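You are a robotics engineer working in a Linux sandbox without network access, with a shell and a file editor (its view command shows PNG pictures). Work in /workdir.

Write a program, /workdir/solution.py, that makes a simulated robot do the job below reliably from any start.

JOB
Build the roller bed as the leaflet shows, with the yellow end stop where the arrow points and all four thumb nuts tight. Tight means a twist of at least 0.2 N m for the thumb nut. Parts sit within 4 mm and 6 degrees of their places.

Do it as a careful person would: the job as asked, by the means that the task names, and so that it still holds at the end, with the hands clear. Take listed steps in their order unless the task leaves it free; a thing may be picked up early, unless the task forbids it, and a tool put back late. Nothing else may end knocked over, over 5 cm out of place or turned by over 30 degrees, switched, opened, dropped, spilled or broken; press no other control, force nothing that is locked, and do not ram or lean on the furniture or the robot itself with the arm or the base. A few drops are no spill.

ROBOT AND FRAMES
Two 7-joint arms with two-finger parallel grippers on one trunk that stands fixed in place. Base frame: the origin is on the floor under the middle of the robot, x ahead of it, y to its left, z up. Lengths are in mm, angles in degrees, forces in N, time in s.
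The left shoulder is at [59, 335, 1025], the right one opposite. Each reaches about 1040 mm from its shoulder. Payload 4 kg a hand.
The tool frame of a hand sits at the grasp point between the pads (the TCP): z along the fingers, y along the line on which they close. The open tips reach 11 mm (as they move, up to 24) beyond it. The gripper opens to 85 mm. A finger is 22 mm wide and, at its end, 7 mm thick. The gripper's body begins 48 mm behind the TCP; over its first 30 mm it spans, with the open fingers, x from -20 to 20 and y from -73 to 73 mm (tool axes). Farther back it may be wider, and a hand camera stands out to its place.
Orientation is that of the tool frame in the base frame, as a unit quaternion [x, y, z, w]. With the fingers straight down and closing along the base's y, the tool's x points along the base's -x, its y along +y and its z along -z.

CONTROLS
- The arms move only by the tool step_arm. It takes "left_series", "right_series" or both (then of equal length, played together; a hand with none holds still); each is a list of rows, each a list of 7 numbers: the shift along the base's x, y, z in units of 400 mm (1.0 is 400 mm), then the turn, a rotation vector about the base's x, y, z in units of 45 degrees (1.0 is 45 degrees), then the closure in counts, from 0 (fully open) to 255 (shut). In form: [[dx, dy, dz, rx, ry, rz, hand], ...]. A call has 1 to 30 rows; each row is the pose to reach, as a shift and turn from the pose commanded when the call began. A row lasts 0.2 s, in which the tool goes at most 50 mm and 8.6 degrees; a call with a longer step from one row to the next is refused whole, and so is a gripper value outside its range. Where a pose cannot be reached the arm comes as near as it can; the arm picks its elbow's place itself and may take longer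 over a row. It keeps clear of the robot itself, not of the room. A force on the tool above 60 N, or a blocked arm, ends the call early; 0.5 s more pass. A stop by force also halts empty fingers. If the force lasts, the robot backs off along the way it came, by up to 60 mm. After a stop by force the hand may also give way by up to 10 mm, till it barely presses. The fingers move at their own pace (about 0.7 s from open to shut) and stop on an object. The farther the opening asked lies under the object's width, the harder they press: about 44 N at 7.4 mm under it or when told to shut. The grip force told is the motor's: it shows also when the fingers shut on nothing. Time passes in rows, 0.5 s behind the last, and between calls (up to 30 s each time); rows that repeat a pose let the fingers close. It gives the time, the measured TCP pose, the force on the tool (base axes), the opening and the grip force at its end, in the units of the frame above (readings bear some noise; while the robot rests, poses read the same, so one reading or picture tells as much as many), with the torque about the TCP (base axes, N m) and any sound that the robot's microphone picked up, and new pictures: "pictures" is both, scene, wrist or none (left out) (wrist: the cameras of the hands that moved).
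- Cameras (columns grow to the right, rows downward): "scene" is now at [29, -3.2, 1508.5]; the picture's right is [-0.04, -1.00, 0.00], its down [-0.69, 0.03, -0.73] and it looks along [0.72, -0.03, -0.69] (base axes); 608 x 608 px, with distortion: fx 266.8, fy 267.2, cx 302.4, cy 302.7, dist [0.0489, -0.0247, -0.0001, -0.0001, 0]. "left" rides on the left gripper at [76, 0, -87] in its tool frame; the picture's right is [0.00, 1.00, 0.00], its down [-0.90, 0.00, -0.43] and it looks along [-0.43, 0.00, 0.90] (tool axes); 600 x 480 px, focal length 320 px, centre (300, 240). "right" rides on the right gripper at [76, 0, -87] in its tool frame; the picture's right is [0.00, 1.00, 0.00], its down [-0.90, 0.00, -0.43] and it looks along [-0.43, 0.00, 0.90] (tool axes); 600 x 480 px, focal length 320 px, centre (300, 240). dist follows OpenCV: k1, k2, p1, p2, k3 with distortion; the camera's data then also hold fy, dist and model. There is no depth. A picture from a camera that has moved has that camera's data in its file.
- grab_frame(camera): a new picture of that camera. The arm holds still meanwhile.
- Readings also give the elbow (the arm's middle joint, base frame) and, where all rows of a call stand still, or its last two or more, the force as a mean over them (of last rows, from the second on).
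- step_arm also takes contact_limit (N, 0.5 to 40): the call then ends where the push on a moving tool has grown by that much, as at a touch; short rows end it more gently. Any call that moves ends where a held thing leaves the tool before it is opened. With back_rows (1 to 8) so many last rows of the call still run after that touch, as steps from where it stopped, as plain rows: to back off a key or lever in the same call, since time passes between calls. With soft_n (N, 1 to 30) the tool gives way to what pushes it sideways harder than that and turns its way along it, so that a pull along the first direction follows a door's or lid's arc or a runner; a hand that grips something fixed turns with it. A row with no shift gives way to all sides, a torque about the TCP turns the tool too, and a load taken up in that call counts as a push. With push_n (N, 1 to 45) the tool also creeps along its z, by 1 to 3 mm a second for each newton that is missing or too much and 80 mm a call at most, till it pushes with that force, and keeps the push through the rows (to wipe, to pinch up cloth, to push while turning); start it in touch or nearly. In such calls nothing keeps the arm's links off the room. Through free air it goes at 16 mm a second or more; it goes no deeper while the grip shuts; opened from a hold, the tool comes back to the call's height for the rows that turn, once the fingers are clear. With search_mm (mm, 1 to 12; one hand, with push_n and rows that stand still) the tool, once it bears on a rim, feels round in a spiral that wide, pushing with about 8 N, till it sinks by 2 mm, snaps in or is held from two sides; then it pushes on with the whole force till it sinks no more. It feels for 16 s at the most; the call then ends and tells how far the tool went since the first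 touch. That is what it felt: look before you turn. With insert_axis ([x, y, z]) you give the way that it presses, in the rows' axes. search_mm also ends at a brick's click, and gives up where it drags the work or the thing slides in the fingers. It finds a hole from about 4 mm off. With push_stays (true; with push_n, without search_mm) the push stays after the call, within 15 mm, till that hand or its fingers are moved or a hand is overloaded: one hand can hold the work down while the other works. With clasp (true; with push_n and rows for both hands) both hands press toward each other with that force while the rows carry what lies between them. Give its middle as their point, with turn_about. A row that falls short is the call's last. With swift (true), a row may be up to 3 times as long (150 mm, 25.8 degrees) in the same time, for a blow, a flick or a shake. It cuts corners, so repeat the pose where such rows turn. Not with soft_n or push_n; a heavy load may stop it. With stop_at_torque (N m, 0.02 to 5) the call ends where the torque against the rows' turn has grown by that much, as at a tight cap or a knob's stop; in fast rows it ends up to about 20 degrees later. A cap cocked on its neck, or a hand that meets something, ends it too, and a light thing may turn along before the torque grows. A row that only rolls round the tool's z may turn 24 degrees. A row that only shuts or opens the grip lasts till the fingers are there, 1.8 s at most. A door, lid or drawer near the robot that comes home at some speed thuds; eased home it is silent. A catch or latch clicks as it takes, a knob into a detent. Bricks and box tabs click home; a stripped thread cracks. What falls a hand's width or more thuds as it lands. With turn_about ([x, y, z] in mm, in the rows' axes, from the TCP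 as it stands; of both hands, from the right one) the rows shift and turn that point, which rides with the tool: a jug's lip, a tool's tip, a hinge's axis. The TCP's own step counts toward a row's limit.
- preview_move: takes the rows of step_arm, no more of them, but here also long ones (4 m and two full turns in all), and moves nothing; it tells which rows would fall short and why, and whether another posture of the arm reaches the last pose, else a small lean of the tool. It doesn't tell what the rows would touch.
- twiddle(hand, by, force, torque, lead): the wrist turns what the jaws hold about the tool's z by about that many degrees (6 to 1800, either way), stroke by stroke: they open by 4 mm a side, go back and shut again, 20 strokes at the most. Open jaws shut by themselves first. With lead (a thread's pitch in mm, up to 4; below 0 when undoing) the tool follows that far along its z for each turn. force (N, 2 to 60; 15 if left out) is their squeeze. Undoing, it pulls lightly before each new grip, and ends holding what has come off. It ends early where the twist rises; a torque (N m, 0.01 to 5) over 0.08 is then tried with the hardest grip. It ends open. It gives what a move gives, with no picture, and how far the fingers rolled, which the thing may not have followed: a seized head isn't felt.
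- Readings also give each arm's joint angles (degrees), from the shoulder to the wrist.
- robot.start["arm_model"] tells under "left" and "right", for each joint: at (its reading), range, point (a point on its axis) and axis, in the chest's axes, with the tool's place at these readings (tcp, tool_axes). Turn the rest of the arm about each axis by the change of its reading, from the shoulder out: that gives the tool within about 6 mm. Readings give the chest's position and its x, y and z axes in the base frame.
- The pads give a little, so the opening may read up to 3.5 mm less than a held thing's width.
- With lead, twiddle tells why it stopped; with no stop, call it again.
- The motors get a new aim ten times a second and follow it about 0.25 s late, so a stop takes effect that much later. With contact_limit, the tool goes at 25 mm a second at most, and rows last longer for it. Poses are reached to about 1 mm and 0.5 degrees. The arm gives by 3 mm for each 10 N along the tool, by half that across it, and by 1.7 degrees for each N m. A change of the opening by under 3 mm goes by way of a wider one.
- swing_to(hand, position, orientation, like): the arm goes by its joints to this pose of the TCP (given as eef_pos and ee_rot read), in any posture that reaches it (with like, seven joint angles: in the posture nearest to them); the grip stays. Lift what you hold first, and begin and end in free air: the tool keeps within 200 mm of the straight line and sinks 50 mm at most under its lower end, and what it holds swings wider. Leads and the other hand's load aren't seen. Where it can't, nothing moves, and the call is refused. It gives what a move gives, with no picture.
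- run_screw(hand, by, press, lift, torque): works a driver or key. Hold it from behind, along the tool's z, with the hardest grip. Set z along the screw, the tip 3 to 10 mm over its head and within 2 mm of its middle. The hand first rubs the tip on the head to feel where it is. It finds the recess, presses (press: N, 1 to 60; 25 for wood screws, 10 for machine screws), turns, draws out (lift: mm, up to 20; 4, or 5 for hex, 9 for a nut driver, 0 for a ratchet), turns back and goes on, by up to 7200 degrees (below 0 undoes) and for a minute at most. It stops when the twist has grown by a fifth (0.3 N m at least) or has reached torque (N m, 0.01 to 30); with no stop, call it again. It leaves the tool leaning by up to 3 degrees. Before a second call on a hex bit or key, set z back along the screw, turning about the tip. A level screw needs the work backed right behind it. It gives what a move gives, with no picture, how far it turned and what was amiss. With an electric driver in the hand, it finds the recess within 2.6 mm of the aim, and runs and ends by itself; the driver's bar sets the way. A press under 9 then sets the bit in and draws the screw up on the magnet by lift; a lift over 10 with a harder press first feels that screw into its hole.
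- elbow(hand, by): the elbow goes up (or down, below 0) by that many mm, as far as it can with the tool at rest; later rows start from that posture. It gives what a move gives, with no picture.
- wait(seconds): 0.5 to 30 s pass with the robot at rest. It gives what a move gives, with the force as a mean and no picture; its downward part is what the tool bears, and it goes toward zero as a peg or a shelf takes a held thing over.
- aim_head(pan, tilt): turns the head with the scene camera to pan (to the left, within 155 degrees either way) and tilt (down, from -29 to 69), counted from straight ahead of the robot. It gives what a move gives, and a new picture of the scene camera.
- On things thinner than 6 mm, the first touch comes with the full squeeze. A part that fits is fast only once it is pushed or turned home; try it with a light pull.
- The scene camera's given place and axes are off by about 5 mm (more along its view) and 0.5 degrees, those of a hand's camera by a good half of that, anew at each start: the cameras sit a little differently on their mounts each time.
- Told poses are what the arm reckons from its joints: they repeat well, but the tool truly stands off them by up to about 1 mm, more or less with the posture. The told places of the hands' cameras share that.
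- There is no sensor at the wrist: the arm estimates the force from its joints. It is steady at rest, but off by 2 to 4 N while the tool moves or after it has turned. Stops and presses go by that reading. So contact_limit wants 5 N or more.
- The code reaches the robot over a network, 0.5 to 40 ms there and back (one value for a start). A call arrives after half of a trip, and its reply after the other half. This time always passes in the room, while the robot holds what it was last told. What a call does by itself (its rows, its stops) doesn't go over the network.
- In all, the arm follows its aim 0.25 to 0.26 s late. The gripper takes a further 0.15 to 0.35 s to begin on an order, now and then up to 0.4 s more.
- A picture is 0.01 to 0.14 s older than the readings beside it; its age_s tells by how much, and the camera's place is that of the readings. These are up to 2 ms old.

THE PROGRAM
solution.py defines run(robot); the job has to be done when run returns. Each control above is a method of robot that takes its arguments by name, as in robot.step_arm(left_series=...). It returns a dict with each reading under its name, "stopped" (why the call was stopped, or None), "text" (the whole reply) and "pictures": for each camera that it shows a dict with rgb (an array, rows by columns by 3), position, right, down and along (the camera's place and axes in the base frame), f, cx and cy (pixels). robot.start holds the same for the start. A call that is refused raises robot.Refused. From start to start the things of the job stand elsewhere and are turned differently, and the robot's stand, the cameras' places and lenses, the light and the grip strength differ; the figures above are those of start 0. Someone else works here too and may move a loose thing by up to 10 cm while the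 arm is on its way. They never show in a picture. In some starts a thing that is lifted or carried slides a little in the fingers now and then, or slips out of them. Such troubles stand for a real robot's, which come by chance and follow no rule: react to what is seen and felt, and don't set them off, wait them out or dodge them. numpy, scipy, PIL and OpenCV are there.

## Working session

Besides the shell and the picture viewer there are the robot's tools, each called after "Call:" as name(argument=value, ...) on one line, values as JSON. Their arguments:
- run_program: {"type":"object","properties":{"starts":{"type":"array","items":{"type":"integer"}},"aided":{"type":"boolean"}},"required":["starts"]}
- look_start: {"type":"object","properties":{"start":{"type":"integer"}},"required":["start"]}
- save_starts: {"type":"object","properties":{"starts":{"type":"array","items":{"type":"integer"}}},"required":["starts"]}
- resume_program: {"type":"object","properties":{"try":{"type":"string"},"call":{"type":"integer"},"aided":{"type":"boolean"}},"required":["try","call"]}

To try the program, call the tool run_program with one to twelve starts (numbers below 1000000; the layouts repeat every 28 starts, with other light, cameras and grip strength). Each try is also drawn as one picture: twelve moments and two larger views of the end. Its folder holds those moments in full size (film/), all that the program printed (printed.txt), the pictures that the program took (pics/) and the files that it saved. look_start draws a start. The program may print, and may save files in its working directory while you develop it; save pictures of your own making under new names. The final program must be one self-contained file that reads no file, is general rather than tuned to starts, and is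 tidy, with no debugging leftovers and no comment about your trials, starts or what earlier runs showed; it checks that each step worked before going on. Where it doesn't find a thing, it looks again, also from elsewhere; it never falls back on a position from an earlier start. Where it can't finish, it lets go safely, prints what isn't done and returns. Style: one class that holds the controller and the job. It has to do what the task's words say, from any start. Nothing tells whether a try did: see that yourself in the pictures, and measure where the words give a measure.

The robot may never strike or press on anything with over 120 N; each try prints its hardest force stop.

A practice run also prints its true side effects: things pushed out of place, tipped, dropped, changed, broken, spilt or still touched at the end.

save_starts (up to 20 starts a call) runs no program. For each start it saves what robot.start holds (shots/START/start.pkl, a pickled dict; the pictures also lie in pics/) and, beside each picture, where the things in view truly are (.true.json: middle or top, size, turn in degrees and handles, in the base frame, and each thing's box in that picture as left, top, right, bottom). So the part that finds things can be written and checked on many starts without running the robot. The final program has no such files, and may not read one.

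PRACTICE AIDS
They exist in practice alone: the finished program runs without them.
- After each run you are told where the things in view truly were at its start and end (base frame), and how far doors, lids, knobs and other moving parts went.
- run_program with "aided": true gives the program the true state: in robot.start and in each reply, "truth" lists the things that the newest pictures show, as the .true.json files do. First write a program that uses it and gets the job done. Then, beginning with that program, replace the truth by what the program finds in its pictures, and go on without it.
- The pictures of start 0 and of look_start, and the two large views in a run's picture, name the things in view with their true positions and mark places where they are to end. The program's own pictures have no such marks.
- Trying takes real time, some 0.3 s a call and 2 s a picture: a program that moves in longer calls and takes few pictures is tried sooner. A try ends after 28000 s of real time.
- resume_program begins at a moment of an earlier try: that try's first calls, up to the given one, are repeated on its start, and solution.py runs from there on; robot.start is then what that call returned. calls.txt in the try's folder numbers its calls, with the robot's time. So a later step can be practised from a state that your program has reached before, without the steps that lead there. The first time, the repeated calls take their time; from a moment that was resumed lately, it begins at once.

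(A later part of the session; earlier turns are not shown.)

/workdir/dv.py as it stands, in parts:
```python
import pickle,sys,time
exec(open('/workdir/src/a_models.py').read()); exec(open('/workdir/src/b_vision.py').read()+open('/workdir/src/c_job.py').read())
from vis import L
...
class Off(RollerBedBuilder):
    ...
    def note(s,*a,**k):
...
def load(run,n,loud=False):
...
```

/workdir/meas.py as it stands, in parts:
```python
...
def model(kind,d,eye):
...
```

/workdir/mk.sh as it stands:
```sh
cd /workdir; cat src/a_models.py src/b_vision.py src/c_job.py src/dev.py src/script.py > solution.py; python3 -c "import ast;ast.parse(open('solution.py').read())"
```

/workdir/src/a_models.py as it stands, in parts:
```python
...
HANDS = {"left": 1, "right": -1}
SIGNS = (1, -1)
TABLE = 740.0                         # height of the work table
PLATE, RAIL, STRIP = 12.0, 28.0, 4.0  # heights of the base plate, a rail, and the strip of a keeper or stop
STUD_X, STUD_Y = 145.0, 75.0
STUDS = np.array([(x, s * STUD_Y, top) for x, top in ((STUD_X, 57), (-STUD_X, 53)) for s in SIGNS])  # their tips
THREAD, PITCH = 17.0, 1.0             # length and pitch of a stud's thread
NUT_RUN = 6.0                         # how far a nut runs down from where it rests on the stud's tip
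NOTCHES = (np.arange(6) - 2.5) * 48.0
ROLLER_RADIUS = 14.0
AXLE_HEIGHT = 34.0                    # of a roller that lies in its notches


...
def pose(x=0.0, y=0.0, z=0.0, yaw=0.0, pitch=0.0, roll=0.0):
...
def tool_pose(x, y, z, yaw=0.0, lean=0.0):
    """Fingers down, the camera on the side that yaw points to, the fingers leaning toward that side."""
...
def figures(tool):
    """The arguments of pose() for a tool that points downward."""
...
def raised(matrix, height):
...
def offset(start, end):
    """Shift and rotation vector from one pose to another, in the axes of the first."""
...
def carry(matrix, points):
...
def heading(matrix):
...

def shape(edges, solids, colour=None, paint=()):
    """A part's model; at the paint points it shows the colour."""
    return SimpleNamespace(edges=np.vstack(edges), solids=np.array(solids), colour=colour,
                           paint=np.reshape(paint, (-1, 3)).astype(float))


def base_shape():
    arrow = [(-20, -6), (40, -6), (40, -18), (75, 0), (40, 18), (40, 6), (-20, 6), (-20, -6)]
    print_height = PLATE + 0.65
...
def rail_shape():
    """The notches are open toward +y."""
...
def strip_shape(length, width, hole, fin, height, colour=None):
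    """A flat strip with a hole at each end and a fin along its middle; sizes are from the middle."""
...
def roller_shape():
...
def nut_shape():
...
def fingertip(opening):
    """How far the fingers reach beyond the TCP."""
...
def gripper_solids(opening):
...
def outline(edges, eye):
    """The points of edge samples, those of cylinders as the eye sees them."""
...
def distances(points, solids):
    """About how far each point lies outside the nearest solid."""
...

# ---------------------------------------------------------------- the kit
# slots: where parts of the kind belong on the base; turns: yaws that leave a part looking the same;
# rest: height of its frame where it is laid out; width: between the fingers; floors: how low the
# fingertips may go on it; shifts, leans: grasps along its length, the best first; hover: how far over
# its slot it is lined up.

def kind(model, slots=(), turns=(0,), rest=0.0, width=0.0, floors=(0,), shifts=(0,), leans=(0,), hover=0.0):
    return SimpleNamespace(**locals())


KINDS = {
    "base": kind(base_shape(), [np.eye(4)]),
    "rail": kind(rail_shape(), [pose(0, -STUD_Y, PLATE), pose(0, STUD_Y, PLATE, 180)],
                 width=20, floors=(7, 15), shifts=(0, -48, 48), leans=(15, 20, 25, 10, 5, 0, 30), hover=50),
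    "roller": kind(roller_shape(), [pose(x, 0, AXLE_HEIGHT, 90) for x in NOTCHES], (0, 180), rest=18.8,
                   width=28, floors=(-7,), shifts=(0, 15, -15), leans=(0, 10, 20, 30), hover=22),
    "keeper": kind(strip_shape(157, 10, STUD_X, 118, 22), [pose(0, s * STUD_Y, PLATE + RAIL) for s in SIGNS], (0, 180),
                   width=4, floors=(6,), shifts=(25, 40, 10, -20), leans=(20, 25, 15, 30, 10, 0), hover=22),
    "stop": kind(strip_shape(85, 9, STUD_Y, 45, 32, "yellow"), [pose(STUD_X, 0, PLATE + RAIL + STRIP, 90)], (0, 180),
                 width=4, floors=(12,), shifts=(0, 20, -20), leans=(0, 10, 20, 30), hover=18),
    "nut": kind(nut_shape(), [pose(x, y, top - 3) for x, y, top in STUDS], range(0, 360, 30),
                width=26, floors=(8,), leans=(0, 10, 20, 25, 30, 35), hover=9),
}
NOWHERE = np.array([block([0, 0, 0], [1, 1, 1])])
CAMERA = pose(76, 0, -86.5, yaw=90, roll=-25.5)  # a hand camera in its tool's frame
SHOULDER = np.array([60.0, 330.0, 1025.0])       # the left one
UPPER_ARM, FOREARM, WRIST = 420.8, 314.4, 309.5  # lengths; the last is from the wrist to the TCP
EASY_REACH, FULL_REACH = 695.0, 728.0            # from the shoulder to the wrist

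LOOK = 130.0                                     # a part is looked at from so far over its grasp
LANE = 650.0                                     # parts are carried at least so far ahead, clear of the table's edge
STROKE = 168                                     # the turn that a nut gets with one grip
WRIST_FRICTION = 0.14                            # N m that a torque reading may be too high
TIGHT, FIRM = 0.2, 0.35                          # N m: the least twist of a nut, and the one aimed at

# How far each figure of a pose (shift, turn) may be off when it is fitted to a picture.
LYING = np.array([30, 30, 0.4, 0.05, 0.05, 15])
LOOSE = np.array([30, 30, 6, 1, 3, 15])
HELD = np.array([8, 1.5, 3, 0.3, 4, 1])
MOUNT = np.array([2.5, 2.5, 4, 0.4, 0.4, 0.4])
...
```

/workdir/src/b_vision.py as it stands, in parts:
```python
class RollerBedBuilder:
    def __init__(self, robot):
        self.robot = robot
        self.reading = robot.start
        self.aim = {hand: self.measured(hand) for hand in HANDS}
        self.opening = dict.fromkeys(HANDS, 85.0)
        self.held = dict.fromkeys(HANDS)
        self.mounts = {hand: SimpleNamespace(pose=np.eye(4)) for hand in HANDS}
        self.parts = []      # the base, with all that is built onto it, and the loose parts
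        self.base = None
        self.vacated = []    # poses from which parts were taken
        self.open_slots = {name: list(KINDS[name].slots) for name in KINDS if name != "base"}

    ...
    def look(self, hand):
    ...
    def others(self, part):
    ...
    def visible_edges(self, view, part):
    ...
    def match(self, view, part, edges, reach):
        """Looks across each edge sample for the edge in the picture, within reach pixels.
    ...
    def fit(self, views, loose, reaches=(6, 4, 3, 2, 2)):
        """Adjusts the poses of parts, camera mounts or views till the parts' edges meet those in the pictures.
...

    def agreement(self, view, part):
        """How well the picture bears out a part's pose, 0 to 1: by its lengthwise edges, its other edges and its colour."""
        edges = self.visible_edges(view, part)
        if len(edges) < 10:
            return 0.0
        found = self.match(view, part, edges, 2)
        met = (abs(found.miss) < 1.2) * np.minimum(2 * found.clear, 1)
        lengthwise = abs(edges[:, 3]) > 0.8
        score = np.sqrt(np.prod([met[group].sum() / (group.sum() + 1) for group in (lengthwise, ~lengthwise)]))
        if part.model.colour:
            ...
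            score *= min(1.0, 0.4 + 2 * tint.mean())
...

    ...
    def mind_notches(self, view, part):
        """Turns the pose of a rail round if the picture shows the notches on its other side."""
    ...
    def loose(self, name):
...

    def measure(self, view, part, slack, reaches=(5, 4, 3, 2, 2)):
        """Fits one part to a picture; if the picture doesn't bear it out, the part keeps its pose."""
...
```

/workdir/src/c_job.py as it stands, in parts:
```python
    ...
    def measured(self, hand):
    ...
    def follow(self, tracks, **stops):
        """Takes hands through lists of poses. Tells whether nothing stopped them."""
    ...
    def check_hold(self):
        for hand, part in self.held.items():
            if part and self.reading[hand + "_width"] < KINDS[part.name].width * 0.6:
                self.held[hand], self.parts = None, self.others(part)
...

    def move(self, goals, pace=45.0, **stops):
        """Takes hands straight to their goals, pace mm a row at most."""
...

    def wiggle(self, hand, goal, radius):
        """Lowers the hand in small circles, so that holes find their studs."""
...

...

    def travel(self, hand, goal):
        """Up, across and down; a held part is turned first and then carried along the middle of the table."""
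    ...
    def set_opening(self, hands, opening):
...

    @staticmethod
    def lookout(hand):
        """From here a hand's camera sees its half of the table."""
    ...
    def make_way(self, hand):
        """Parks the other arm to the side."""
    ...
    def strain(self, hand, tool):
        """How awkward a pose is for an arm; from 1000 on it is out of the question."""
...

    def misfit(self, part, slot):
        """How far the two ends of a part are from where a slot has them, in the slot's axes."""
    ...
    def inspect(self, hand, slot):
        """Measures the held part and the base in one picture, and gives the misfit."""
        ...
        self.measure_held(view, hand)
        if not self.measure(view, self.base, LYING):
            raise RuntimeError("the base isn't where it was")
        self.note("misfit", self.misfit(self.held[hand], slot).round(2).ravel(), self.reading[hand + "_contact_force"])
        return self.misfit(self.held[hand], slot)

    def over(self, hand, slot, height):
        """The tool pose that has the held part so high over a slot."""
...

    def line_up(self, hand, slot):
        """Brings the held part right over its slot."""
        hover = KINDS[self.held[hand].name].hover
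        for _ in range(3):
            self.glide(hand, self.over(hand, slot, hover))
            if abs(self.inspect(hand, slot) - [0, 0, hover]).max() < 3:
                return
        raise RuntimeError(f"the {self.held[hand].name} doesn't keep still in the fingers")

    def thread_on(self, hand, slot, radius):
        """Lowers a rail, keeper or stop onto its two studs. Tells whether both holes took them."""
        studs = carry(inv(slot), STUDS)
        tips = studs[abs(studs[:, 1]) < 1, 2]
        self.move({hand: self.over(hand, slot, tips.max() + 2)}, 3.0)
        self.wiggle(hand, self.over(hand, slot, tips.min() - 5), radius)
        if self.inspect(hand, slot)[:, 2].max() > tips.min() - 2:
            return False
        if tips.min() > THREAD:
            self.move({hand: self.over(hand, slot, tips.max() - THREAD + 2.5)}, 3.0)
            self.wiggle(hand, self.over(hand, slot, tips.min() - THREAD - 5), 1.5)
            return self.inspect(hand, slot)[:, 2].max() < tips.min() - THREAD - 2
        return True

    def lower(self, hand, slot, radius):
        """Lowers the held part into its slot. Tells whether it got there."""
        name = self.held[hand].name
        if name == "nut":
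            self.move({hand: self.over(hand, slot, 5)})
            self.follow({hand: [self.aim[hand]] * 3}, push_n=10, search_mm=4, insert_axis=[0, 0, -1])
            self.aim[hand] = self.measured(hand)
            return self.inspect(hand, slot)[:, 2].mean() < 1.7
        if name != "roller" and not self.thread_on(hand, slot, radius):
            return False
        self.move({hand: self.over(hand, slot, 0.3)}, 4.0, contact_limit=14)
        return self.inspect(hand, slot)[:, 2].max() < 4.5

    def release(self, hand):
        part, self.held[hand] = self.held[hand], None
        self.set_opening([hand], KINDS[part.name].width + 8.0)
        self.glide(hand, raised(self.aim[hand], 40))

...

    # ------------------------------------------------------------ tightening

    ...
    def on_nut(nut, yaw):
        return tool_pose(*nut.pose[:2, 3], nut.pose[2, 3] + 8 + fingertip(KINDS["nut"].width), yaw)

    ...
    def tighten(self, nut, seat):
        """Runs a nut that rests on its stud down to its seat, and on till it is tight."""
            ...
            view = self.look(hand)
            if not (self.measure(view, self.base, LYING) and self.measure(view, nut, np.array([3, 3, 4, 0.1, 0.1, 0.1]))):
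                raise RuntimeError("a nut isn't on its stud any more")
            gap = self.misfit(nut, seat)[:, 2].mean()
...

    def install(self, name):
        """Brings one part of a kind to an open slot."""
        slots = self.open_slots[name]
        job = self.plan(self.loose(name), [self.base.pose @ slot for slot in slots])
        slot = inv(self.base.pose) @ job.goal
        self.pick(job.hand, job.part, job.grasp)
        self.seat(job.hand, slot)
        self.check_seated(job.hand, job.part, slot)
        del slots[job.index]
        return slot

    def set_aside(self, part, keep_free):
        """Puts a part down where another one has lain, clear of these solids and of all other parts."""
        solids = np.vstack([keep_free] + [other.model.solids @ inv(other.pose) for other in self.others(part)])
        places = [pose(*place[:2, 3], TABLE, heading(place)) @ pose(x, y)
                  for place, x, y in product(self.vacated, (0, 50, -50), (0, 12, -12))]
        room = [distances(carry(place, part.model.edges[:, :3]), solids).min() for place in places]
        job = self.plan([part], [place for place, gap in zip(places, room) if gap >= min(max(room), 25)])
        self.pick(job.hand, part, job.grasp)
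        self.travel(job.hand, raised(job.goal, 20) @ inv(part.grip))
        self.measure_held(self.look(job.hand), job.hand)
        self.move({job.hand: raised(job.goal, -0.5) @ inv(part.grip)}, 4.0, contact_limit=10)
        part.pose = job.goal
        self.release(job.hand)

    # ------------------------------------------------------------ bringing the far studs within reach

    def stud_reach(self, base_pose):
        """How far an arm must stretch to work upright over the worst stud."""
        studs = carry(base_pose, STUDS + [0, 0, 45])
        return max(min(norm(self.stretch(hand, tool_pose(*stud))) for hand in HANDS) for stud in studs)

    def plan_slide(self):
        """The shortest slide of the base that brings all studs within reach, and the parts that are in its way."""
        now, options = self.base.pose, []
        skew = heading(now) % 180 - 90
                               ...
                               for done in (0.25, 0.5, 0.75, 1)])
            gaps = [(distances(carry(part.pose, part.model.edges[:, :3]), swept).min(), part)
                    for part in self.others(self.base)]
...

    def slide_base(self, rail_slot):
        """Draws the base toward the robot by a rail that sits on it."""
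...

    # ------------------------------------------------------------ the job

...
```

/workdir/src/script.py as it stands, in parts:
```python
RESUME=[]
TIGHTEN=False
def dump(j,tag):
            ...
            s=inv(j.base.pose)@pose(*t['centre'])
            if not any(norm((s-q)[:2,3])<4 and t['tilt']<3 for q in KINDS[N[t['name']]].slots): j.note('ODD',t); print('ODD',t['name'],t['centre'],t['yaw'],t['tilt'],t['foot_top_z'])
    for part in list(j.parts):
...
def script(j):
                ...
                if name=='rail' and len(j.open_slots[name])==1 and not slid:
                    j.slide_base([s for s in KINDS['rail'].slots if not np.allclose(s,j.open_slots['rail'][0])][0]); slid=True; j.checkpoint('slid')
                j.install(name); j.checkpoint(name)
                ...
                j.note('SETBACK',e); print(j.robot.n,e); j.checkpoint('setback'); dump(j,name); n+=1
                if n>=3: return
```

View /workdir/pics/m.png

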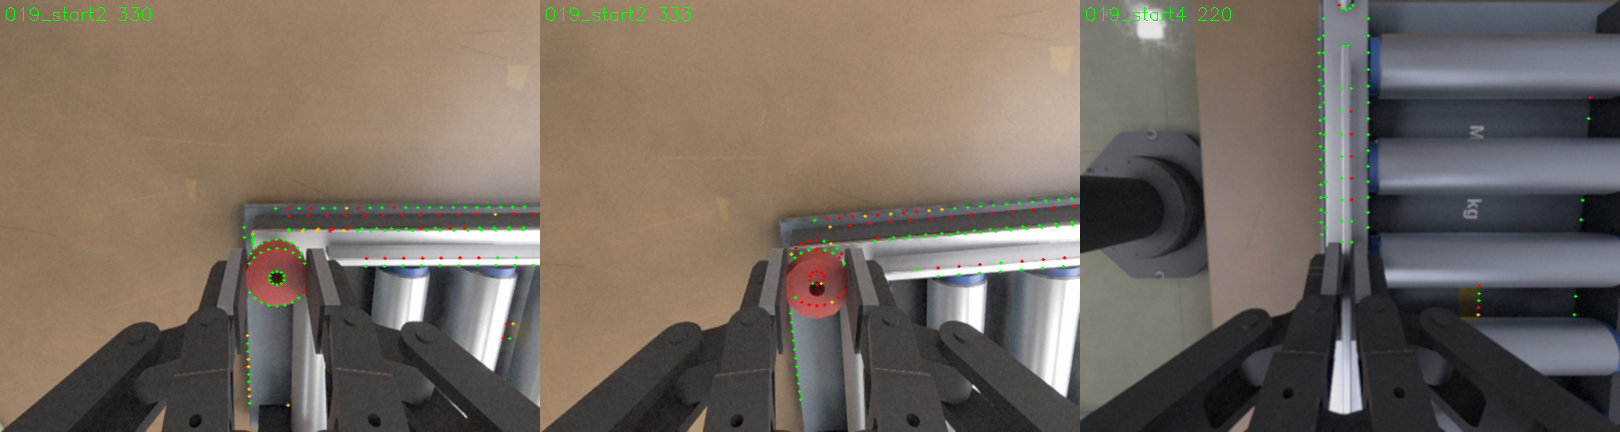

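```bash
cd /workdir && cp -r src src_v1 && python3 - <<'E'
import re
p='src/a_models.py'; s=open(p).read()
s=s.replace('''THREAD, PITCH = 17.0, 1.0             # length and pitch of a stud's thread
''','''PITCH = 1.0                           # of the thread, which reaches from a stud's tip down to the rail's top
''')
s=s.replace('''def shape(edges, solids, colour=None, paint=()):
    """A part's model; at the paint points it shows the colour."""
    return SimpleNamespace(edges=np.vstack(edges), solids=np.array(solids), colour=colour,
                           paint=np.reshape(paint, (-1, 3)).astype(float))
''','''def shape(edges, solids, colour=None, paint=()):
    """A part's model; skin is points on its surface, and at the paint points it shows the colour."""
    edges = np.vstack(edges)
    eyes = 1e5 * np.array([[1, 1, 0], [1, -1, 0], [1, 1, 1], [1, 1, -1], [0, 0.01, 1]])
    skin = np.unique(np.vstack([outline(edges, eye) for eye in eyes]).round(1), axis=0)
    return SimpleNamespace(edges=edges, solids=np.array(solids), skin=skin, colour=colour,
                           paint=np.reshape(paint, (-1, 3)).astype(float))
''')
a=s.index('# ---------------------------------------------------------------- the kit'); b=s.index('NOWHERE =')
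s=s[:a]+'''# ---------------------------------------------------------------- the kit

def hold(width, floors, shifts=(0,), leans=(0, 10, 20), sways=(0, 3, -3, 6, -6), frame=pose()):
    """The grasps on a part that lies with the z of this frame upward, the best first.

    floors: how low the fingertips go; shifts: where along the part; leans: of the fingers;
    sways: how far off centre they may come down in a tight spot."""
    bite, grasps = 8.0, []
    for yaw, (i, shift), (j, lean), (k, floor) in product((0, 180), *map(enumerate, (shifts, leans, floors))):
        height = floor + bite * np.cos(np.radians(lean)) + 11 * abs(np.sin(np.radians(lean)))
        tool = frame @ pose(yaw=yaw) @ tool_pose(shift, 0, height, lean=lean) @ pose(z=bite - fingertip(width))
        grasps.append(SimpleNamespace(pose=tool, width=width, sways=sways, dislike=8 * i + 3 * j + 8 * k))
    return SimpleNamespace(frame=frame, width=width, grasps=grasps)


def kind(model, slots, upright=None, turns=(0,), rest=0.0, hover=0.0):
    """slots: where such parts belong on the base; upright: their hold; turns: yaws that leave one looking
    the same; rest: height of its frame where it is laid out; hover: how far over its slot it is lined up."""
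    return SimpleNamespace(**locals())


KINDS = {
    "base": kind(base_shape(), [pose()]),
    "rail": kind(rail_shape(), [pose(0, -STUD_Y, PLATE), pose(0, STUD_Y, PLATE, 180)],
                 hold(20, (7, 15), (0, -48, 48), (15, 20, 25, 10, 5, 0, 30)), hover=50),
    "roller": kind(roller_shape(), [pose(x, 0, AXLE_HEIGHT, 90) for x in NOTCHES],
                   hold(28, (-7, -4, -1.5), (0, 15, -15), (0, 10, 20, 30), (0, 4, -4, 8, -8, 12, -12)),
                   (0, 180), rest=18.8, hover=22),
    "keeper": kind(strip_shape(157, 10, STUD_X, 118, 22), [pose(0, s * STUD_Y, PLATE + RAIL) for s in SIGNS],
                   hold(4, (6,), (25, 40, 10, -20), (20, 25, 15, 30, 10, 0)), (0, 180), hover=22),
    "stop": kind(strip_shape(85, 9, STUD_Y, 45, 32, "yellow"), [pose(STUD_X, 0, PLATE + RAIL + STRIP, 90)],
                 hold(4, (12,), (0, 20, -20), (0, 10, 20, 30)), (0, 180), hover=18),
    "nut": kind(nut_shape(), [pose(x, y, top - 3) for x, y, top in STUDS],
                hold(26, (8,), leans=(0, 10, 20, 25, 30, 35)), range(0, 360, 30), hover=9),
}
'''+s[b:]
s=s.replace('''LOOSE = np.array([30, 30, 6, 1, 3, 15])
''','''STEADY = np.array([1, 1, 0.4, 0.05, 0.05, 0.2])
''')
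s+='''
# How a part may have slid between the pads (along them, toward the tips, and tilted), the least first.
SLIDES = [pose(x, 0, z + 14, pitch=tilt) @ pose(z=-14) for x, z, tilt in sorted(
    product((0, 6, -6, 14, -14), (0, 5, -4), (0, 3, -3, 8, -8, 15, -15)), key=norm)]
'''
open(p,'w').write(s)

p='src/b_vision.py'; s=open(p).read()
s=s.replace('''        self.vacated = []    # poses from which parts were taken
''','''        self.seated = []     # names and slots of what is built onto the base
        self.vacated = []    # names and poses of the parts that have been taken
''')
a=s.index('    def agreement('); b=s.index('        lengthwise = abs(edges[:, 3]) > 0.8\n        score')
s=s[:a]+'''    def edges_met(self, view, part):
        """A part's visible edge samples, and how surely the picture has an edge at each."""
        edges = self.visible_edges(view, part)
        if len(edges) < 10:
            return edges, np.zeros(len(edges))
        found = self.match(view, part, edges, 2)
        return edges, (abs(found.miss) < 1.2) * np.minimum(2 * found.clear, 1)

    def agreement(self, view, part):
        """How well the picture bears out a part's pose, 0 to 1: by its lengthwise edges, its other edges and its colour."""
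        edges, met = self.edges_met(view, part)
'''+s[b:]
a=s.index('    def measure(')
s=s[:a]+'''    def measure(self, view, part, slack, reaches=(5, 4, 3, 2, 2), guesses=()):
        """Fits one part to a picture; if the picture doesn't bear it out, the part keeps its pose."""
        was = best = part.pose
        top = 0.5
        for count, guess in enumerate([was, *guesses]):
            part.pose = guess
            self.fit([view], [(part, slack)], reaches)
            score = self.agreement(view, part) - 0.05 * (count > 0)
            if score > top:
                top, best = score, part.pose
            if top > 0.78:
                break
        part.pose = best
        self.note("measure", part.name, round(top, 2), count, offset(was, part.pose).round(2), view=view, part=part)
        return best is not was

    def track_base(self, view):
        """Corrects the base's pose by a close picture, which may show little of it."""
        was = pose(*self.base.pose[:2, 3], TABLE, heading(self.base.pose))
        fits = []
        for slack, reaches in ((STEADY, (4, 3, 2, 2)), (LYING, (12, 8, 6, 4, 3, 2))):
            self.base.pose = was
            self.fit([view], [(self.base, slack)], reaches)
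            _, met = self.edges_met(view, self.base)
            fits.append(((met.sum() + 5) / (len(met) + 5) - 0.1 * len(fits), self.base.pose))
        share, self.base.pose = max(fits, key=lambda entry: entry[0])
        self.note("base", len(met), [round(f[0], 2) for f in fits], offset(was, self.base.pose).round(2))
        if share < 0.4:
            self.base.pose = was
            raise RuntimeError("the base isn't where it was")
'''
open(p,'w').write(s)

p='src/c_job.py'; s=open(p).read()
s=s.replace('''self.reading[hand + "_width"] < KINDS[part.name].width * 0.6''','''self.reading[hand + "_width"] < 0.5 * part.width''')
a=s.index('    def wiggle('); b=s.index('    def travel(')
s=s[:a]+'''    def wiggle(self, hand, slot, height, size):
        """Lowers the held part to a height over its slot, going to and fro so that holes find their studs."""
        goal = self.over(hand, slot, height)
        axes = (self.base.pose @ slot)[:3, :3]
        rows = np.arange(1, 28)
        sway = size * np.c_[0.55 * np.sin(rows * 2 * np.pi / 13.5), np.sin(rows * 2 * np.pi / 4.5), 0 * rows]
        sway[:, 2] = (self.aim[hand][2, 3] - goal[2, 3]) * np.maximum(1 - rows / 20, 0)
        self.follow({hand: [pose(*axes @ step) @ goal for step in sway] + [goal] * 3})

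    def glide(self, hand, goal):
        """A move through free air, where the arm should end as aimed."""
        for _ in range(2):
            if not self.move({hand: goal}, 35.0 if self.held[hand] else 45.0):
                raise RuntimeError(f"the {hand} hand was stopped: {self.reading['stopped']}")
            error = offset(goal, self.measured(hand))
            if norm(error[:3]) < 1.8 and norm(error[3:]) < 0.8:
                return
            self.aim[hand] = self.measured(hand)
            if norm(error[:3]) > 12:
                raise RuntimeError(f"the {hand} hand didn't get where it was sent")

    def obstacles(self, part):
        """Points on everything but this part."""
        return np.vstack([carry(other.pose, other.model.skin) for other in self.others(part)] + [[0, 0, TABLE]])

    def safe_height(self, hand):
        """The lowest TCP height at which the hand and what it holds pass over everything."""
        part = self.held[hand]
        top = self.obstacles(part)[:, 2].max()
        if not part:
            return top + 50
        return top + 18 + self.aim[hand][2, 3] - carry(self.aim[hand] @ part.grip, part.model.skin)[:, 2].min()

'''+s[b:]
a=s.index('    @staticmethod\n    def grasps('); b=s.index('    def misfit(')
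s=s[:a]+'''    def ways(self, parts, grasps, places):
        """For each hand, grasp and part (all of one kind), the easiest of the places to bring it to."""
        turns = [pose(yaw=yaw) for yaw in KINDS[parts[0].name].turns]
        goals = [(index, place @ turn) for index, place in enumerate(places) for turn in turns]
        for hand, grasp in product(HANDS, grasps):
            strains = [self.strain(hand, raised(goal @ grasp.pose, 50)) for _, goal in goals]
            index, goal = goals[np.argmin(strains)]
            for part, turn in product(parts, turns):
                start = part.pose @ turn
                cost = grasp.dislike + min(strains) + self.strain(hand, raised(start @ grasp.pose, 0.7 * LOOK))
                yield SimpleNamespace(hand=hand, grasp=grasp, part=part, start=start, index=index, goal=goal, cost=cost)

    def crowding(self, part, tool, width):
        """How much the open gripper lacks room among the things round a part."""
        points = carry(inv(tool), self.obstacles(part))
        points = points[norm(points, axis=1) < 200]
        return 25 * max(4 - distances(points, gripper_solids(width + 16)).min(initial=4), 0)

    def easiest(self, ways):
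        """The way with the least strain on the arm and the most room for the fingers."""
        best, least = None, 1000.0
        for way in sorted(ways, key=lambda way: way.cost):
            for sway in way.grasp.sways:
                cost = way.cost + 2 * abs(sway)
                if cost < least:
                    cost += self.crowding(way.part, way.start @ way.grasp.pose @ pose(y=sway), way.grasp.width)
                if cost < least:
                    best, least, way.sway = way, cost, sway
        if not best:
            raise RuntimeError("a part is out of the hands' reach")
        self.note("plan", best.part.name, best.hand, round(least), best.sway, figures(best.start @ best.grasp.pose).round(), figures(best.goal @ best.grasp.pose).round())
        return best

    # ------------------------------------------------------------ taking and placing

    def sight(self, hand, part):
        """Makes sure by a close picture that a part lies where it is thought to."""
        view, expected = self.look(hand), part.pose
        if part is self.base:
            return self.track_base(view)
        if self.measure(view, part, LYING):
            self.mind_notches(view, part)
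            if abs(offset(expected, part.pose)[5]) < 90:
                return
        self.parts = self.others(part)
        raise RuntimeError(f"the {part.name} isn't where it was")

    def take_hold(self, way):
        """Looks at a part from above, and closes the fingers on it."""
        hand, part, width = way.hand, way.part, way.grasp.width
        grasp = way.grasp.pose @ pose(y=way.sway)
        part.pose = way.start
        self.make_way(hand)
        self.opening[hand] = 60.0
        self.travel(hand, raised(part.pose @ grasp, LOOK))
        self.sight(hand, part)
        self.opening[hand] = width + 16.0
        self.glide(hand, raised(part.pose @ grasp, 35))
        self.sight(hand, part)
        self.move({hand: part.pose @ grasp}, 5.0, contact_limit=14)
        if norm(offset(part.pose @ grasp, self.aim[hand])[:3]) > 4:
            raise RuntimeError(f"the fingers met something on their way to the {part.name}")
        self.set_opening([hand], 0.0)
        if not -3.5 < self.reading[hand + "_width"] - width < 2:
            raise RuntimeError(f"the fingers didn't close on the {part.name}")

    def pick(self, way):
        self.take_hold(way)
        part = self.held[way.hand] = way.part
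        part.grip, part.width = inv(way.grasp.pose), way.grasp.width
        self.vacated.append((part.name, part.pose))

    def measure_held(self, view, hand):
        part = self.held[hand]
        if not self.measure(view, part, HELD, (12, 8, 5, 3, 2, 2), [view.tool @ slide @ part.grip for slide in SLIDES[1:]]):
            raise RuntimeError(f"the {part.name} isn't in the fingers as it was taken")
        part.grip = inv(view.tool) @ part.pose

'''+s[b:]
s=s.replace('''        if not self.measure(view, self.base, LYING):
            raise RuntimeError("the base isn't where it was")
        self.note("misfit"''','''        self.track_base(view)
        self.note("misfit"''')
a=s.index('    def line_up('); b=s.index('    # ------------------------------------------------------------ tightening')
s=s[:a]+'''    def line_up(self, hand, slot):
        """Brings the held part right over its slot."""
        hover = KINDS[self.held[hand].name].hover
        for _ in range(4):
            self.glide(hand, self.over(hand, slot, hover))
            if abs(self.inspect(hand, slot) - [0, 0, hover]).max() < 3:
                return
        raise RuntimeError(f"the {self.held[hand].name} doesn't keep still in the fingers")

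    def pass_ledge(self, hand, slot, high, low, size):
        """Works the held part down past what its holes may catch on between two heights. Tells whether it went."""
        self.move({hand: self.over(hand, slot, high + 1)}, 3.0)
        self.wiggle(hand, slot, low - 4.5, size)
        return self.inspect(hand, slot)[:, 2].max() < low - 1.8

    def thread_on(self, hand, slot, size):
        """Lowers a rail, keeper or stop onto its two studs, and a rail on past the ends of their threads."""
        studs = carry(inv(slot), STUDS)
        tips = studs[abs(studs[:, 1]) < 1, 2]
        if not self.pass_ledge(hand, slot, tips.max(), tips.min(), size):
            return False
        return tips.min() < RAIL or any(self.pass_ledge(hand, slot, RAIL, RAIL, size) for size in (2.5, 3.5, 3, 4.5))

    def start_nut(self, hand, slot, size):
        """Sets a nut on its stud; if it stays on the tip, the hand feels round for the stud."""
        self.move({hand: self.over(hand, slot, 4)})
        self.wiggle(hand, slot, -0.5, size / 2)
        if self.inspect(hand, slot)[:, 2].mean() > 1.5:
            self.follow({hand: [self.aim[hand]] * 3}, push_n=10, search_mm=4, insert_axis=[0, 0, -1])
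            self.aim[hand] = self.measured(hand)
            return self.inspect(hand, slot)[:, 2].mean() < 1.5
        return True

    def lower(self, hand, slot, size):
        """Lowers the held part into its slot. Tells whether it is ready to be let go."""
        name = self.held[hand].name
        if name == "nut":
            return self.start_nut(hand, slot, size)
        if name != "roller" and not self.thread_on(hand, slot, size):
            return False
        goal = self.over(hand, slot, 0.3)
        if name != "roller":
            guided = self.measured(hand) @ self.held[hand].grip
            goal = pose(*guided[:2, 3], slot[2, 3] + TABLE + 0.3, heading(guided)) @ inv(self.held[hand].grip)
        self.move({hand: goal}, 4.0, contact_limit=14)
        return self.inspect(hand, slot)[:, 2].max() < 4.5 or name != "roller"

    def release(self, hand):
        part, self.held[hand] = self.held[hand], None
        self.set_opening([hand], part.width + 8.0)
        self.glide(hand, raised(self.aim[hand], 40))

    def seat(self, hand, slot):
        part = self.held[hand]
        hover = KINDS[part.name].hover
        above = self.over(hand, slot, hover)
        self.travel(hand, raised(above, max(self.safe_height(hand) - above[2, 3], 0)))
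        self.inspect(hand, slot)
        for size in (2, 3, 4, 2.5):
            self.line_up(hand, slot)
            if self.lower(hand, slot, size):
                return self.release(hand)
            self.move({hand: raised(self.aim[hand], hover - self.misfit(part, slot)[:, 2].min())}, 6.0)
        raise RuntimeError(f"the {part.name} doesn't go into its place")

    def check_seated(self, hand, part, slot):
        """Looks whether a part that has been let go sits in its slot."""
        self.opening[hand] = 60.0
        self.glide(hand, raised(self.aim[hand], 50))
        view = self.look(hand)
        part.pose = self.base.pose @ slot
        self.track_base(view)
        part.pose = self.base.pose @ slot
        if not self.measure(view, part, np.array([3, 3, 3, 0.3, 1, 1])) or abs(self.misfit(part, slot)).max() > 3.5:
            self.parts = self.others(part)
            raise RuntimeError(f"the {part.name} isn't seen to sit in its place")
        self.note("seated", self.misfit(part, slot).round(2).ravel())

    def finish(self, part, index):
        """Takes a part that sits in an open slot as a piece of the base; a nut is tightened first."""
        slot, edges = self.open_slots[part.name][index], part.model.edges
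        if part.name == "nut":
            slot = raised(slot, -NUT_RUN)
            self.tighten(part, slot)
        edges = np.c_[carry(slot, edges[:, :3]), edges[:, 3:6] @ slot[:3, :3].T, edges[:, 6]]
        self.base.model = shape([self.base.model.edges, edges], [*self.base.model.solids, *part.model.solids @ inv(slot)])
        self.parts = self.others(part)
        self.seated.append((part.name, slot))
        del self.open_slots[part.name][index]

'''+s[b:]
s=s.replace('KINDS["nut"].width','NUT')
s=s.replace('''            if not (self.measure(view, self.base, LYING) and self.measure(view, nut, np.array([3, 3, 4, 0.1, 0.1, 0.1]))):
                raise''','''            self.track_base(view)
            if not self.measure(view, nut, np.array([3, 3, 4, 0.1, 0.1, 0.1])):
                raise''')
a=s.index('    def install('); b=s.index('    # ------------------------------------------------------------ bringing')
s=s[:a]+'''    def install(self, name):
        """Brings one part of a kind to an open slot; rollers fill the bed from its middle."""
        slots = self.open_slots[name]
        if name == "roller":
            slots.sort(key=lambda slot: abs(slot[0, 3]))
            slots = [slot for slot in slots if abs(slot[0, 3]) == abs(slots[0][0, 3])]
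        way = self.easiest(self.ways(self.loose(name), KINDS[name].upright.grasps, [self.base.pose @ slot for slot in slots]))
        slot = inv(self.base.pose) @ way.goal
        self.pick(way)
        self.seat(way.hand, slot)
        self.check_seated(way.hand, way.part, slot)
        self.finish(way.part, way.index)

    def free_places(self, part, keep_free=NOWHERE):
        """Places where parts have lain, and which have room for this one."""
        solids = np.vstack([keep_free] + [other.model.solids @ inv(other.pose) for other in self.others(part)])
        places = [pose(*place[:2, 3], TABLE, heading(place)) @ pose(x, y)
                  for (_, place), x, y in product(self.vacated, (0, 50, -50), (0, 12, -12))]
        room = [distances(carry(place, part.model.skin), solids).min() for place in places]
        return [place for place, gap in zip(places, room) if gap >= min(max(room), 25)]

    def put_down(self, hand, place):
        part = self.held[hand]
        self.travel(hand, raised(place, 20) @ inv(part.grip))
        self.measure_held(self.look(hand), hand)
        self.move({hand: raised(place, -0.5) @ inv(part.grip)}, 4.0, contact_limit=10)
        part.pose = place
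        self.release(hand)

    def set_aside(self, part, keep_free):
        way = self.easiest(self.ways([part], KINDS[part.name].upright.grasps, self.free_places(part, keep_free)))
        self.pick(way)
        self.put_down(way.hand, way.goal)

'''+s[b:]
s=s.replace("carry(part.pose, part.model.edges[:, :3]), swept)","carry(part.pose, part.model.skin), swept)")
a=s.index('    def slide_base('); b=s.index('    # ------------------------------------------------------------ the job')
s=s[:a]+'''    def slide_base(self):
        """Draws the base toward the robot by a rail that sits on it."""
        goal, swept, in_the_way = self.plan_slide()
        self.note("slide", self.base.pose[:3, 3].round(), goal[:3, 3].round(), round(heading(goal)), [p.name for p in in_the_way])
        for part in in_the_way:
            self.set_aside(part, swept)
        handles = [SimpleNamespace(**{**vars(grasp), "pose": slot @ grasp.pose})
                   for name, slot in self.seated if name == "rail" for grasp in KINDS[name].upright.grasps]
        way = self.easiest(self.ways([self.base], handles, [goal]))
        hand, grasp = way.hand, way.grasp.pose
        self.take_hold(way)
        self.move({hand: pose(-3) @ goal @ grasp}, 5.0)
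        slid = self.measured(hand) @ inv(grasp)
        self.base.pose = pose(*slid[:2, 3], TABLE, heading(slid))
        self.move({hand: self.base.pose @ grasp}, 5.0)
        self.set_opening([hand], way.grasp.width + 16)
        self.glide(hand, raised(self.aim[hand], 90))
        self.track_base(self.look(hand))

'''+s[b:]
open(p,'w').write(s)
p='src/a_models.py'; s=open(p).read()
s=s.replace("ROLLER_RADIUS = 14.0\n","ROLLER_RADIUS = 14.0\nNUT = 26.0                            # across its knob\n").replace("hold(26, (8,)","hold(NUT, (8,)")
open(p,'w').write(s)
p='src/script.py'; s=open(p).read()
s=s.replace("TIGHTEN=False","TIGHTEN=True")
s=s.replace("j.slide_base([s for s in KINDS['rail'].slots if not np.allclose(s,j.open_slots['rail'][0])][0]); slid","j.slide_base(); slid")
s=s.replace("if n>=3: return","if n>=2: return")
s=s.replace("and t['tilt']<3 for","and t['tilt']<6 for")
open(p,'w').write(s)
E
sh mk.sh; grep -n "THREAD\|LOOSE\|\.width" src/*.py | grep -v "grasp.width\|part.width" | head; cat > t12.py <<'E'
from dv import *
# replay close-ups of run 019 with the nominal base model
def rebuild(j,seated):
    j.base.model=KINDS['base'].model
    for name,slot in seated:
        m=KINDS[name].model; e=m.edges
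        e=np.c_[carry(slot,e[:,:3]),e[:,3:6]@slot[:3,:3].T,e[:,6]]
        j.base.model=shape([j.base.model.edges,e],[*j.base.model.solids,*m.solids@inv(slot)])
for run,ns in (('019_start1',(77,80,83,86)),('019_start3',(77,80,92,101,103)),('019_start4',(215,218,220)),('019_start2',(330,333))):
    for n in ns:
        j,v,d=load(run,n,True); h=d['hand']
        seated=[(k,s) for k in j.open_slots for s in KINDS[k].slots if not any(np.allclose(s,o) for o in j.open_slots[k]) and k!='nut']
        rebuild(j,seated)
        for p in j.parts:
            if p is not j.base: p.model=KINDS[p.name].model
        part=j.held[h]
        if part.name=='nut':
            t=np.degrees(np.arctan2(part.grip[1,0],part.grip[0,0])); part.grip=part.grip@pose(yaw=t)
        part.pose=v.tool@part.grip
        print(run,n,end=' '); t0=time.time(); j.measure_held(v,h); j.track_base(v)
        if part.name!='nut':
            slot=min([s@pose(yaw=y) for s in j.open_slots[part.name] for y in (0,180)],key=lambda s:abs(j.misfit(part,s)).sum()); print('   ',j.misfit(part,slot).ravel(),round(time.time()-t0,2))
E
python3 t12.py
```

```text
019_start1 77 measure rail 0.92 0 [-0.06  0.15  0.15 -0.01  0.01 -0.2 ]
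base 81 [np.float32(0.81), np.float32(0.71)] [-0.02 -0.14  0.45 -0.02  0.    0.04]
    [ 0.29 -0.43 50.34  0.3   1.9  50.74] 0.03
019_start1 80 measure rail 0.93 0 [-0.04  0.01  0.12 -0.    0.23 -0.02]
base 31 [np.float32(0.67), np.float32(0.73)] [ 1.    0.64  0.29 -0.01  0.    0.27]
    [ 0.06 -0.94 35.58  0.08  1.95 37.73] 0.03
019_start1 83 measure rail 0.94 0 [ 0.6  -0.01 -0.32 -0.01 -2.1  -0.12]
base 31 [np.float32(0.64), np.float32(0.68)] [ 0.27  1.15  0.23 -0.01  0.    0.37]
    [-0.57 -1.22 28.62 -0.18  2.05 13.47] 0.03
019_start1 86 measure rail 0.9 0 [ 0.03 -0.06  0.01 -0.01 -0.12  0.13]
base 83 [np.float32(0.84), np.float32(0.74)] [-0.71  0.34  0.21 -0.01 -0.   -0.12]
    [ 0.18  1.37 51.7   0.19  0.95 49.74] 0.03
019_start3 77 measure rail 0.89 0 [-1.3   0.19 -0.25 -0.01  0.35 -0.09]
base 107 [np.float32(0.82), np.float32(0.78)] [ 0.55 -0.01  0.01 -0.01 -0.    0.01]
    [-0.02 -0.95 49.24 -0.01 -0.09 51.03] 0.03
019_start3 80 measure rail 0.87 0 [ 0.01  0.02 -0.07 -0.01 -0.1  -0.06]
base 46 [np.float32(1.0), np.float32(0.9)] [ 0.54  0.07  0.03 -0.01 -0.   -0.01]
    [ 0.26 -1.24 36.33  0.27  0.4  35.61] 0.02
019_start3 92 measure rail 0.78 0 [-0.88  0.01  0.35 -0.01  2.75 -0.06]
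base 29 [np.float32(1.0), np.float32(0.9)] [ 0.08  0.22  0.21 -0.01 -0.   -0.08]
    [-1.16 -0.91 11.89 -0.68  0.28 29.12] 0.02
019_start3 101 measure rail 0.81 1 [-0.7   0.03  0.17  0.01  2.12 -0.1 ]
base 28 [np.float32(1.0), np.float32(0.9)] [-0.26 -0.07  0.18 -0.01  0.    0.02]
    [-1.03 -1.34 13.19 -0.69  0.55 27.7 ] 0.03
019_start3 103 measure rail 0.84 2 [-0.7   0.01  1.14 -0.03  3.4   0.13]
base 28 [np.float32(1.0), np.float32(0.9)] [ 0.05  0.09  0.19 -0.01 -0.   -0.02]
    [-1.04 -1.36 12.43 -0.63  0.44 28.24] 0.04
019_start4 215 measure keeper 0.87 0 [-1.93 -0.12  1.23  0.02 -0.09  0.06]
base 286 [np.float32(0.71), np.float32(0.58)] [ 0.12  0.53  0.24 -0.    0.    0.06]
    [-1.33 -0.06 23.78 -1.32 -0.22 22.31] 0.1
019_start4 218 measure keeper 0.8 0 [-0.22  0.08 -0.65  0.06  0.   -0.07]
base 196 [np.float32(0.68), np.float32(0.53)] [-0.07  0.37  0.34 -0.01 -0.02  0.03]
    [-1.03 -0.48  6.84 -1.03 -0.02  7.37] 0.07
019_start4 220 measure keeper 0.84 0 [ 0.07 -0.02 -0.36  0.06 -0.24  0.08]
base 149 [np.float32(0.79), np.float32(0.56)] [-0.34 -0.1   0.72 -0.01  0.02 -0.09]
    [-0.89 -0.53  1.65 -0.88 -0.84 -0.55] 0.05
019_start2 330 measure nut 0.89 0 [-0.6   0.27  0.56  0.    0.57  0.  ]
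base 167 [np.float32(0.76), np.float32(0.64)] [ 0.19 -0.33  0.52  0.01 -0.   -0.04]
019_start2 333 measure nut 0.83 6 [-2.97  0.06  4.76 -0.    1.7  -0.  ]
base 119 [np.float32(0.79), np.float32(0.73)] [ 0.14  0.26  0.13  0.   -0.01 -0.09]
```

```bash
cd /workdir && python3 - <<'E'
p='src/c_job.py'; s=open(p).read()
a=s.index('    def wiggle('); b=s.index('    def glide(')
s=s[:a]+'''    def wiggle(self, hand, place, height, size):
        """Lowers the held part to a height over a place, going to and fro so that holes find their studs."""
        goal, rows = self.over(hand, place, height), np.arange(1, 28)
        sway = size * np.c_[0.55 * np.sin(rows * 2 * np.pi / 13.5), np.sin(rows * 2 * np.pi / 4.5), 0 * rows]
        sway[:, 2] = (self.aim[hand][2, 3] - goal[2, 3]) * np.maximum(1 - rows / 20, 0)
        self.follow({hand: [pose(*place[:3, :3] @ step) @ goal for step in sway] + [goal] * 3})

'''+s[b:]
a=s.index('    def over('); b=s.index('    def release(')
s=s[:a]+'''    def over(self, hand, place, height):
        """The tool pose that has the held part so high over a place."""
        return raised(place, height) @ inv(self.held[hand].grip)

    def guided(self, hand, slot):
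        """The place that the studs lead the held part to."""
        now = self.held[hand].pose
        return pose(*now[:2, 3], TABLE + slot[2, 3], heading(now))

    def line_up(self, hand, slot):
        """Brings the held part right over its slot."""
        hover = KINDS[self.held[hand].name].hover
        for _ in range(4):
            self.glide(hand, self.over(hand, self.base.pose @ slot, hover))
            if abs(self.inspect(hand, slot) - [0, 0, hover]).max() < 3:
                return
        raise RuntimeError(f"the {self.held[hand].name} doesn't keep still in the fingers")

    def pass_ledges(self, hand, slot, place, ledges, size):
        """Works the held part down past the heights at which its holes may catch. Tells whether it went."""
        self.move({hand: self.over(hand, place, max(ledges) + 1)}, 3.0)
        self.wiggle(hand, place, min(ledges) - 4.5, size)
        return self.inspect(hand, slot)[:, 2].max() < min(ledges) - 1.8

    def thread_on(self, hand, slot, size):
        """Lowers a rail, keeper or stop onto its two studs, and a rail on past the ends of their threads."""
        tips = [z for _, y, z in carry(inv(slot), STUDS) if abs(y) < 1]
        if not self.pass_ledges(hand, slot, self.base.pose @ slot, tips, size):
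            return False
        if min(tips) > RAIL and not any(self.pass_ledges(hand, slot, self.guided(hand, slot), [RAIL], size)
                                        for size in (2.5, 3.5, 3, 4.5)):
            return False
        self.move({hand: self.over(hand, self.guided(hand, slot), 0.3)}, 4.0, contact_limit=14)
        self.inspect(hand, slot)
        return True

    def lay_in(self, hand, slot):
        """Lowers a roller into its notches."""
        self.move({hand: self.over(hand, self.base.pose @ slot, 0.3)}, 4.0, contact_limit=14)
        return self.inspect(hand, slot)[:, 2].max() < 4.5

    def start_nut(self, hand, slot, size):
        """Sets a nut on its stud; if it stays on the tip, the hand feels round for the stud."""
        self.move({hand: self.over(hand, self.base.pose @ slot, 4)})
        self.wiggle(hand, self.base.pose @ slot, -0.5, size / 2)
        if self.inspect(hand, slot)[:, 2].mean() < 1.5:
            return True
        self.follow({hand: [self.aim[hand]] * 3}, push_n=10, search_mm=4, insert_axis=[0, 0, -1])
        self.aim[hand] = self.measured(hand)
        return self.inspect(hand, slot)[:, 2].mean() < 1.5

    def lower(self, hand, slot, size):
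        """Lowers the held part into its slot. Tells whether it is ready to be let go."""
        name = self.held[hand].name
        if name == "roller":
            return self.lay_in(hand, slot)
        return self.start_nut(hand, slot, size) if name == "nut" else self.thread_on(hand, slot, size)

'''+s[b:]
s=s.replace("above = self.over(hand, slot, hover)","above = self.over(hand, self.base.pose @ slot, hover)")
s=s.replace("self.travel(hand, raised(place, 20) @ inv(part.grip))","self.travel(hand, self.over(hand, place, 20))")
s=s.replace("self.move({hand: raised(place, -0.5) @ inv(part.grip)}, 4.0","self.move({hand: self.over(hand, place, -0.5)}, 4.0")
open(p,'w').write(s)
p='src/b_vision.py'; s=open(p).read()
s=s.replace("[round(f[0], 2) for f in fits]","np.round([f[0] for f in fits], 2)")
open(p,'w').write(s)
E
sh mk.sh; cat > t13.py <<'E'
# dry run of the planner on a saved state
from dv import *
d=pickle.load(open('runs/019_start2/c0011.pkl','rb')); j=Off(); j.__dict__.update(d); j.loud=True; j.seated=[]
for p in j.parts: p.model=KINDS[p.name].model
for name in ('rail','roller','keeper','stop','nut'):
    t=time.time(); w=j.easiest(j.ways(j.loose(name),KINDS[name].upright.grasps,[j.base.pose@s for s in j.open_slots[name]])); print(round(time.time()-t,2))
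print(j.reading.keys())
a=pickle.load(open('shots/1/start.pkl','rb'))['arm_model']['left']
for q in a['joints'] if 'joints' in a else a: print(q)
E
python3 t13.py
```

```text
plan rail left 17 0 [679. 171. 773.   1. -15. 180.] [622. -38. 785. -89. -15. 180.]
0.03
plan roller right 16 0 [ 563. -437.  775.   73.   -0.  180.] [ 700. -160.  790.    1.    0.  180.]
0.11
plan keeper right 17 0 [ 731. -294.  772.    0.  -20.  180.] [622. -23. 812.  91. -20. 180.]
0.03
plan stop right 17 0 [572. -83. 776.  85.   0. 180.] [ 701. -185.  820.    1.    0.  180.]
0.01
plan nut left 15 0 [756. 348. 773.   0. -10. 180.] [616. 103. 823.   1. -10. 180.]
0.07
dict_keys(['stopped', 'text', 'clock', 'left_eef_pos', 'left_ee_rot', 'left_contact_force', 'left_wrist_torque', 'left_width', 'left_grasp_force', 'left_joint angles', 'left_elbow', 'right_eef_pos', 'right_ee_rot', 'right_contact_force', 'right_wrist_torque', 'right_width', 'right_grasp_force', 'right_joint angles', 'right_elbow', "left joints allow a turn about the tool's z of", "right joints allow a turn about the tool's z of", 'chest position', 'chest axes', 'head pan, tilt', 'truth'])
at
range
point
axis
slides
tcp
tool_axes
```

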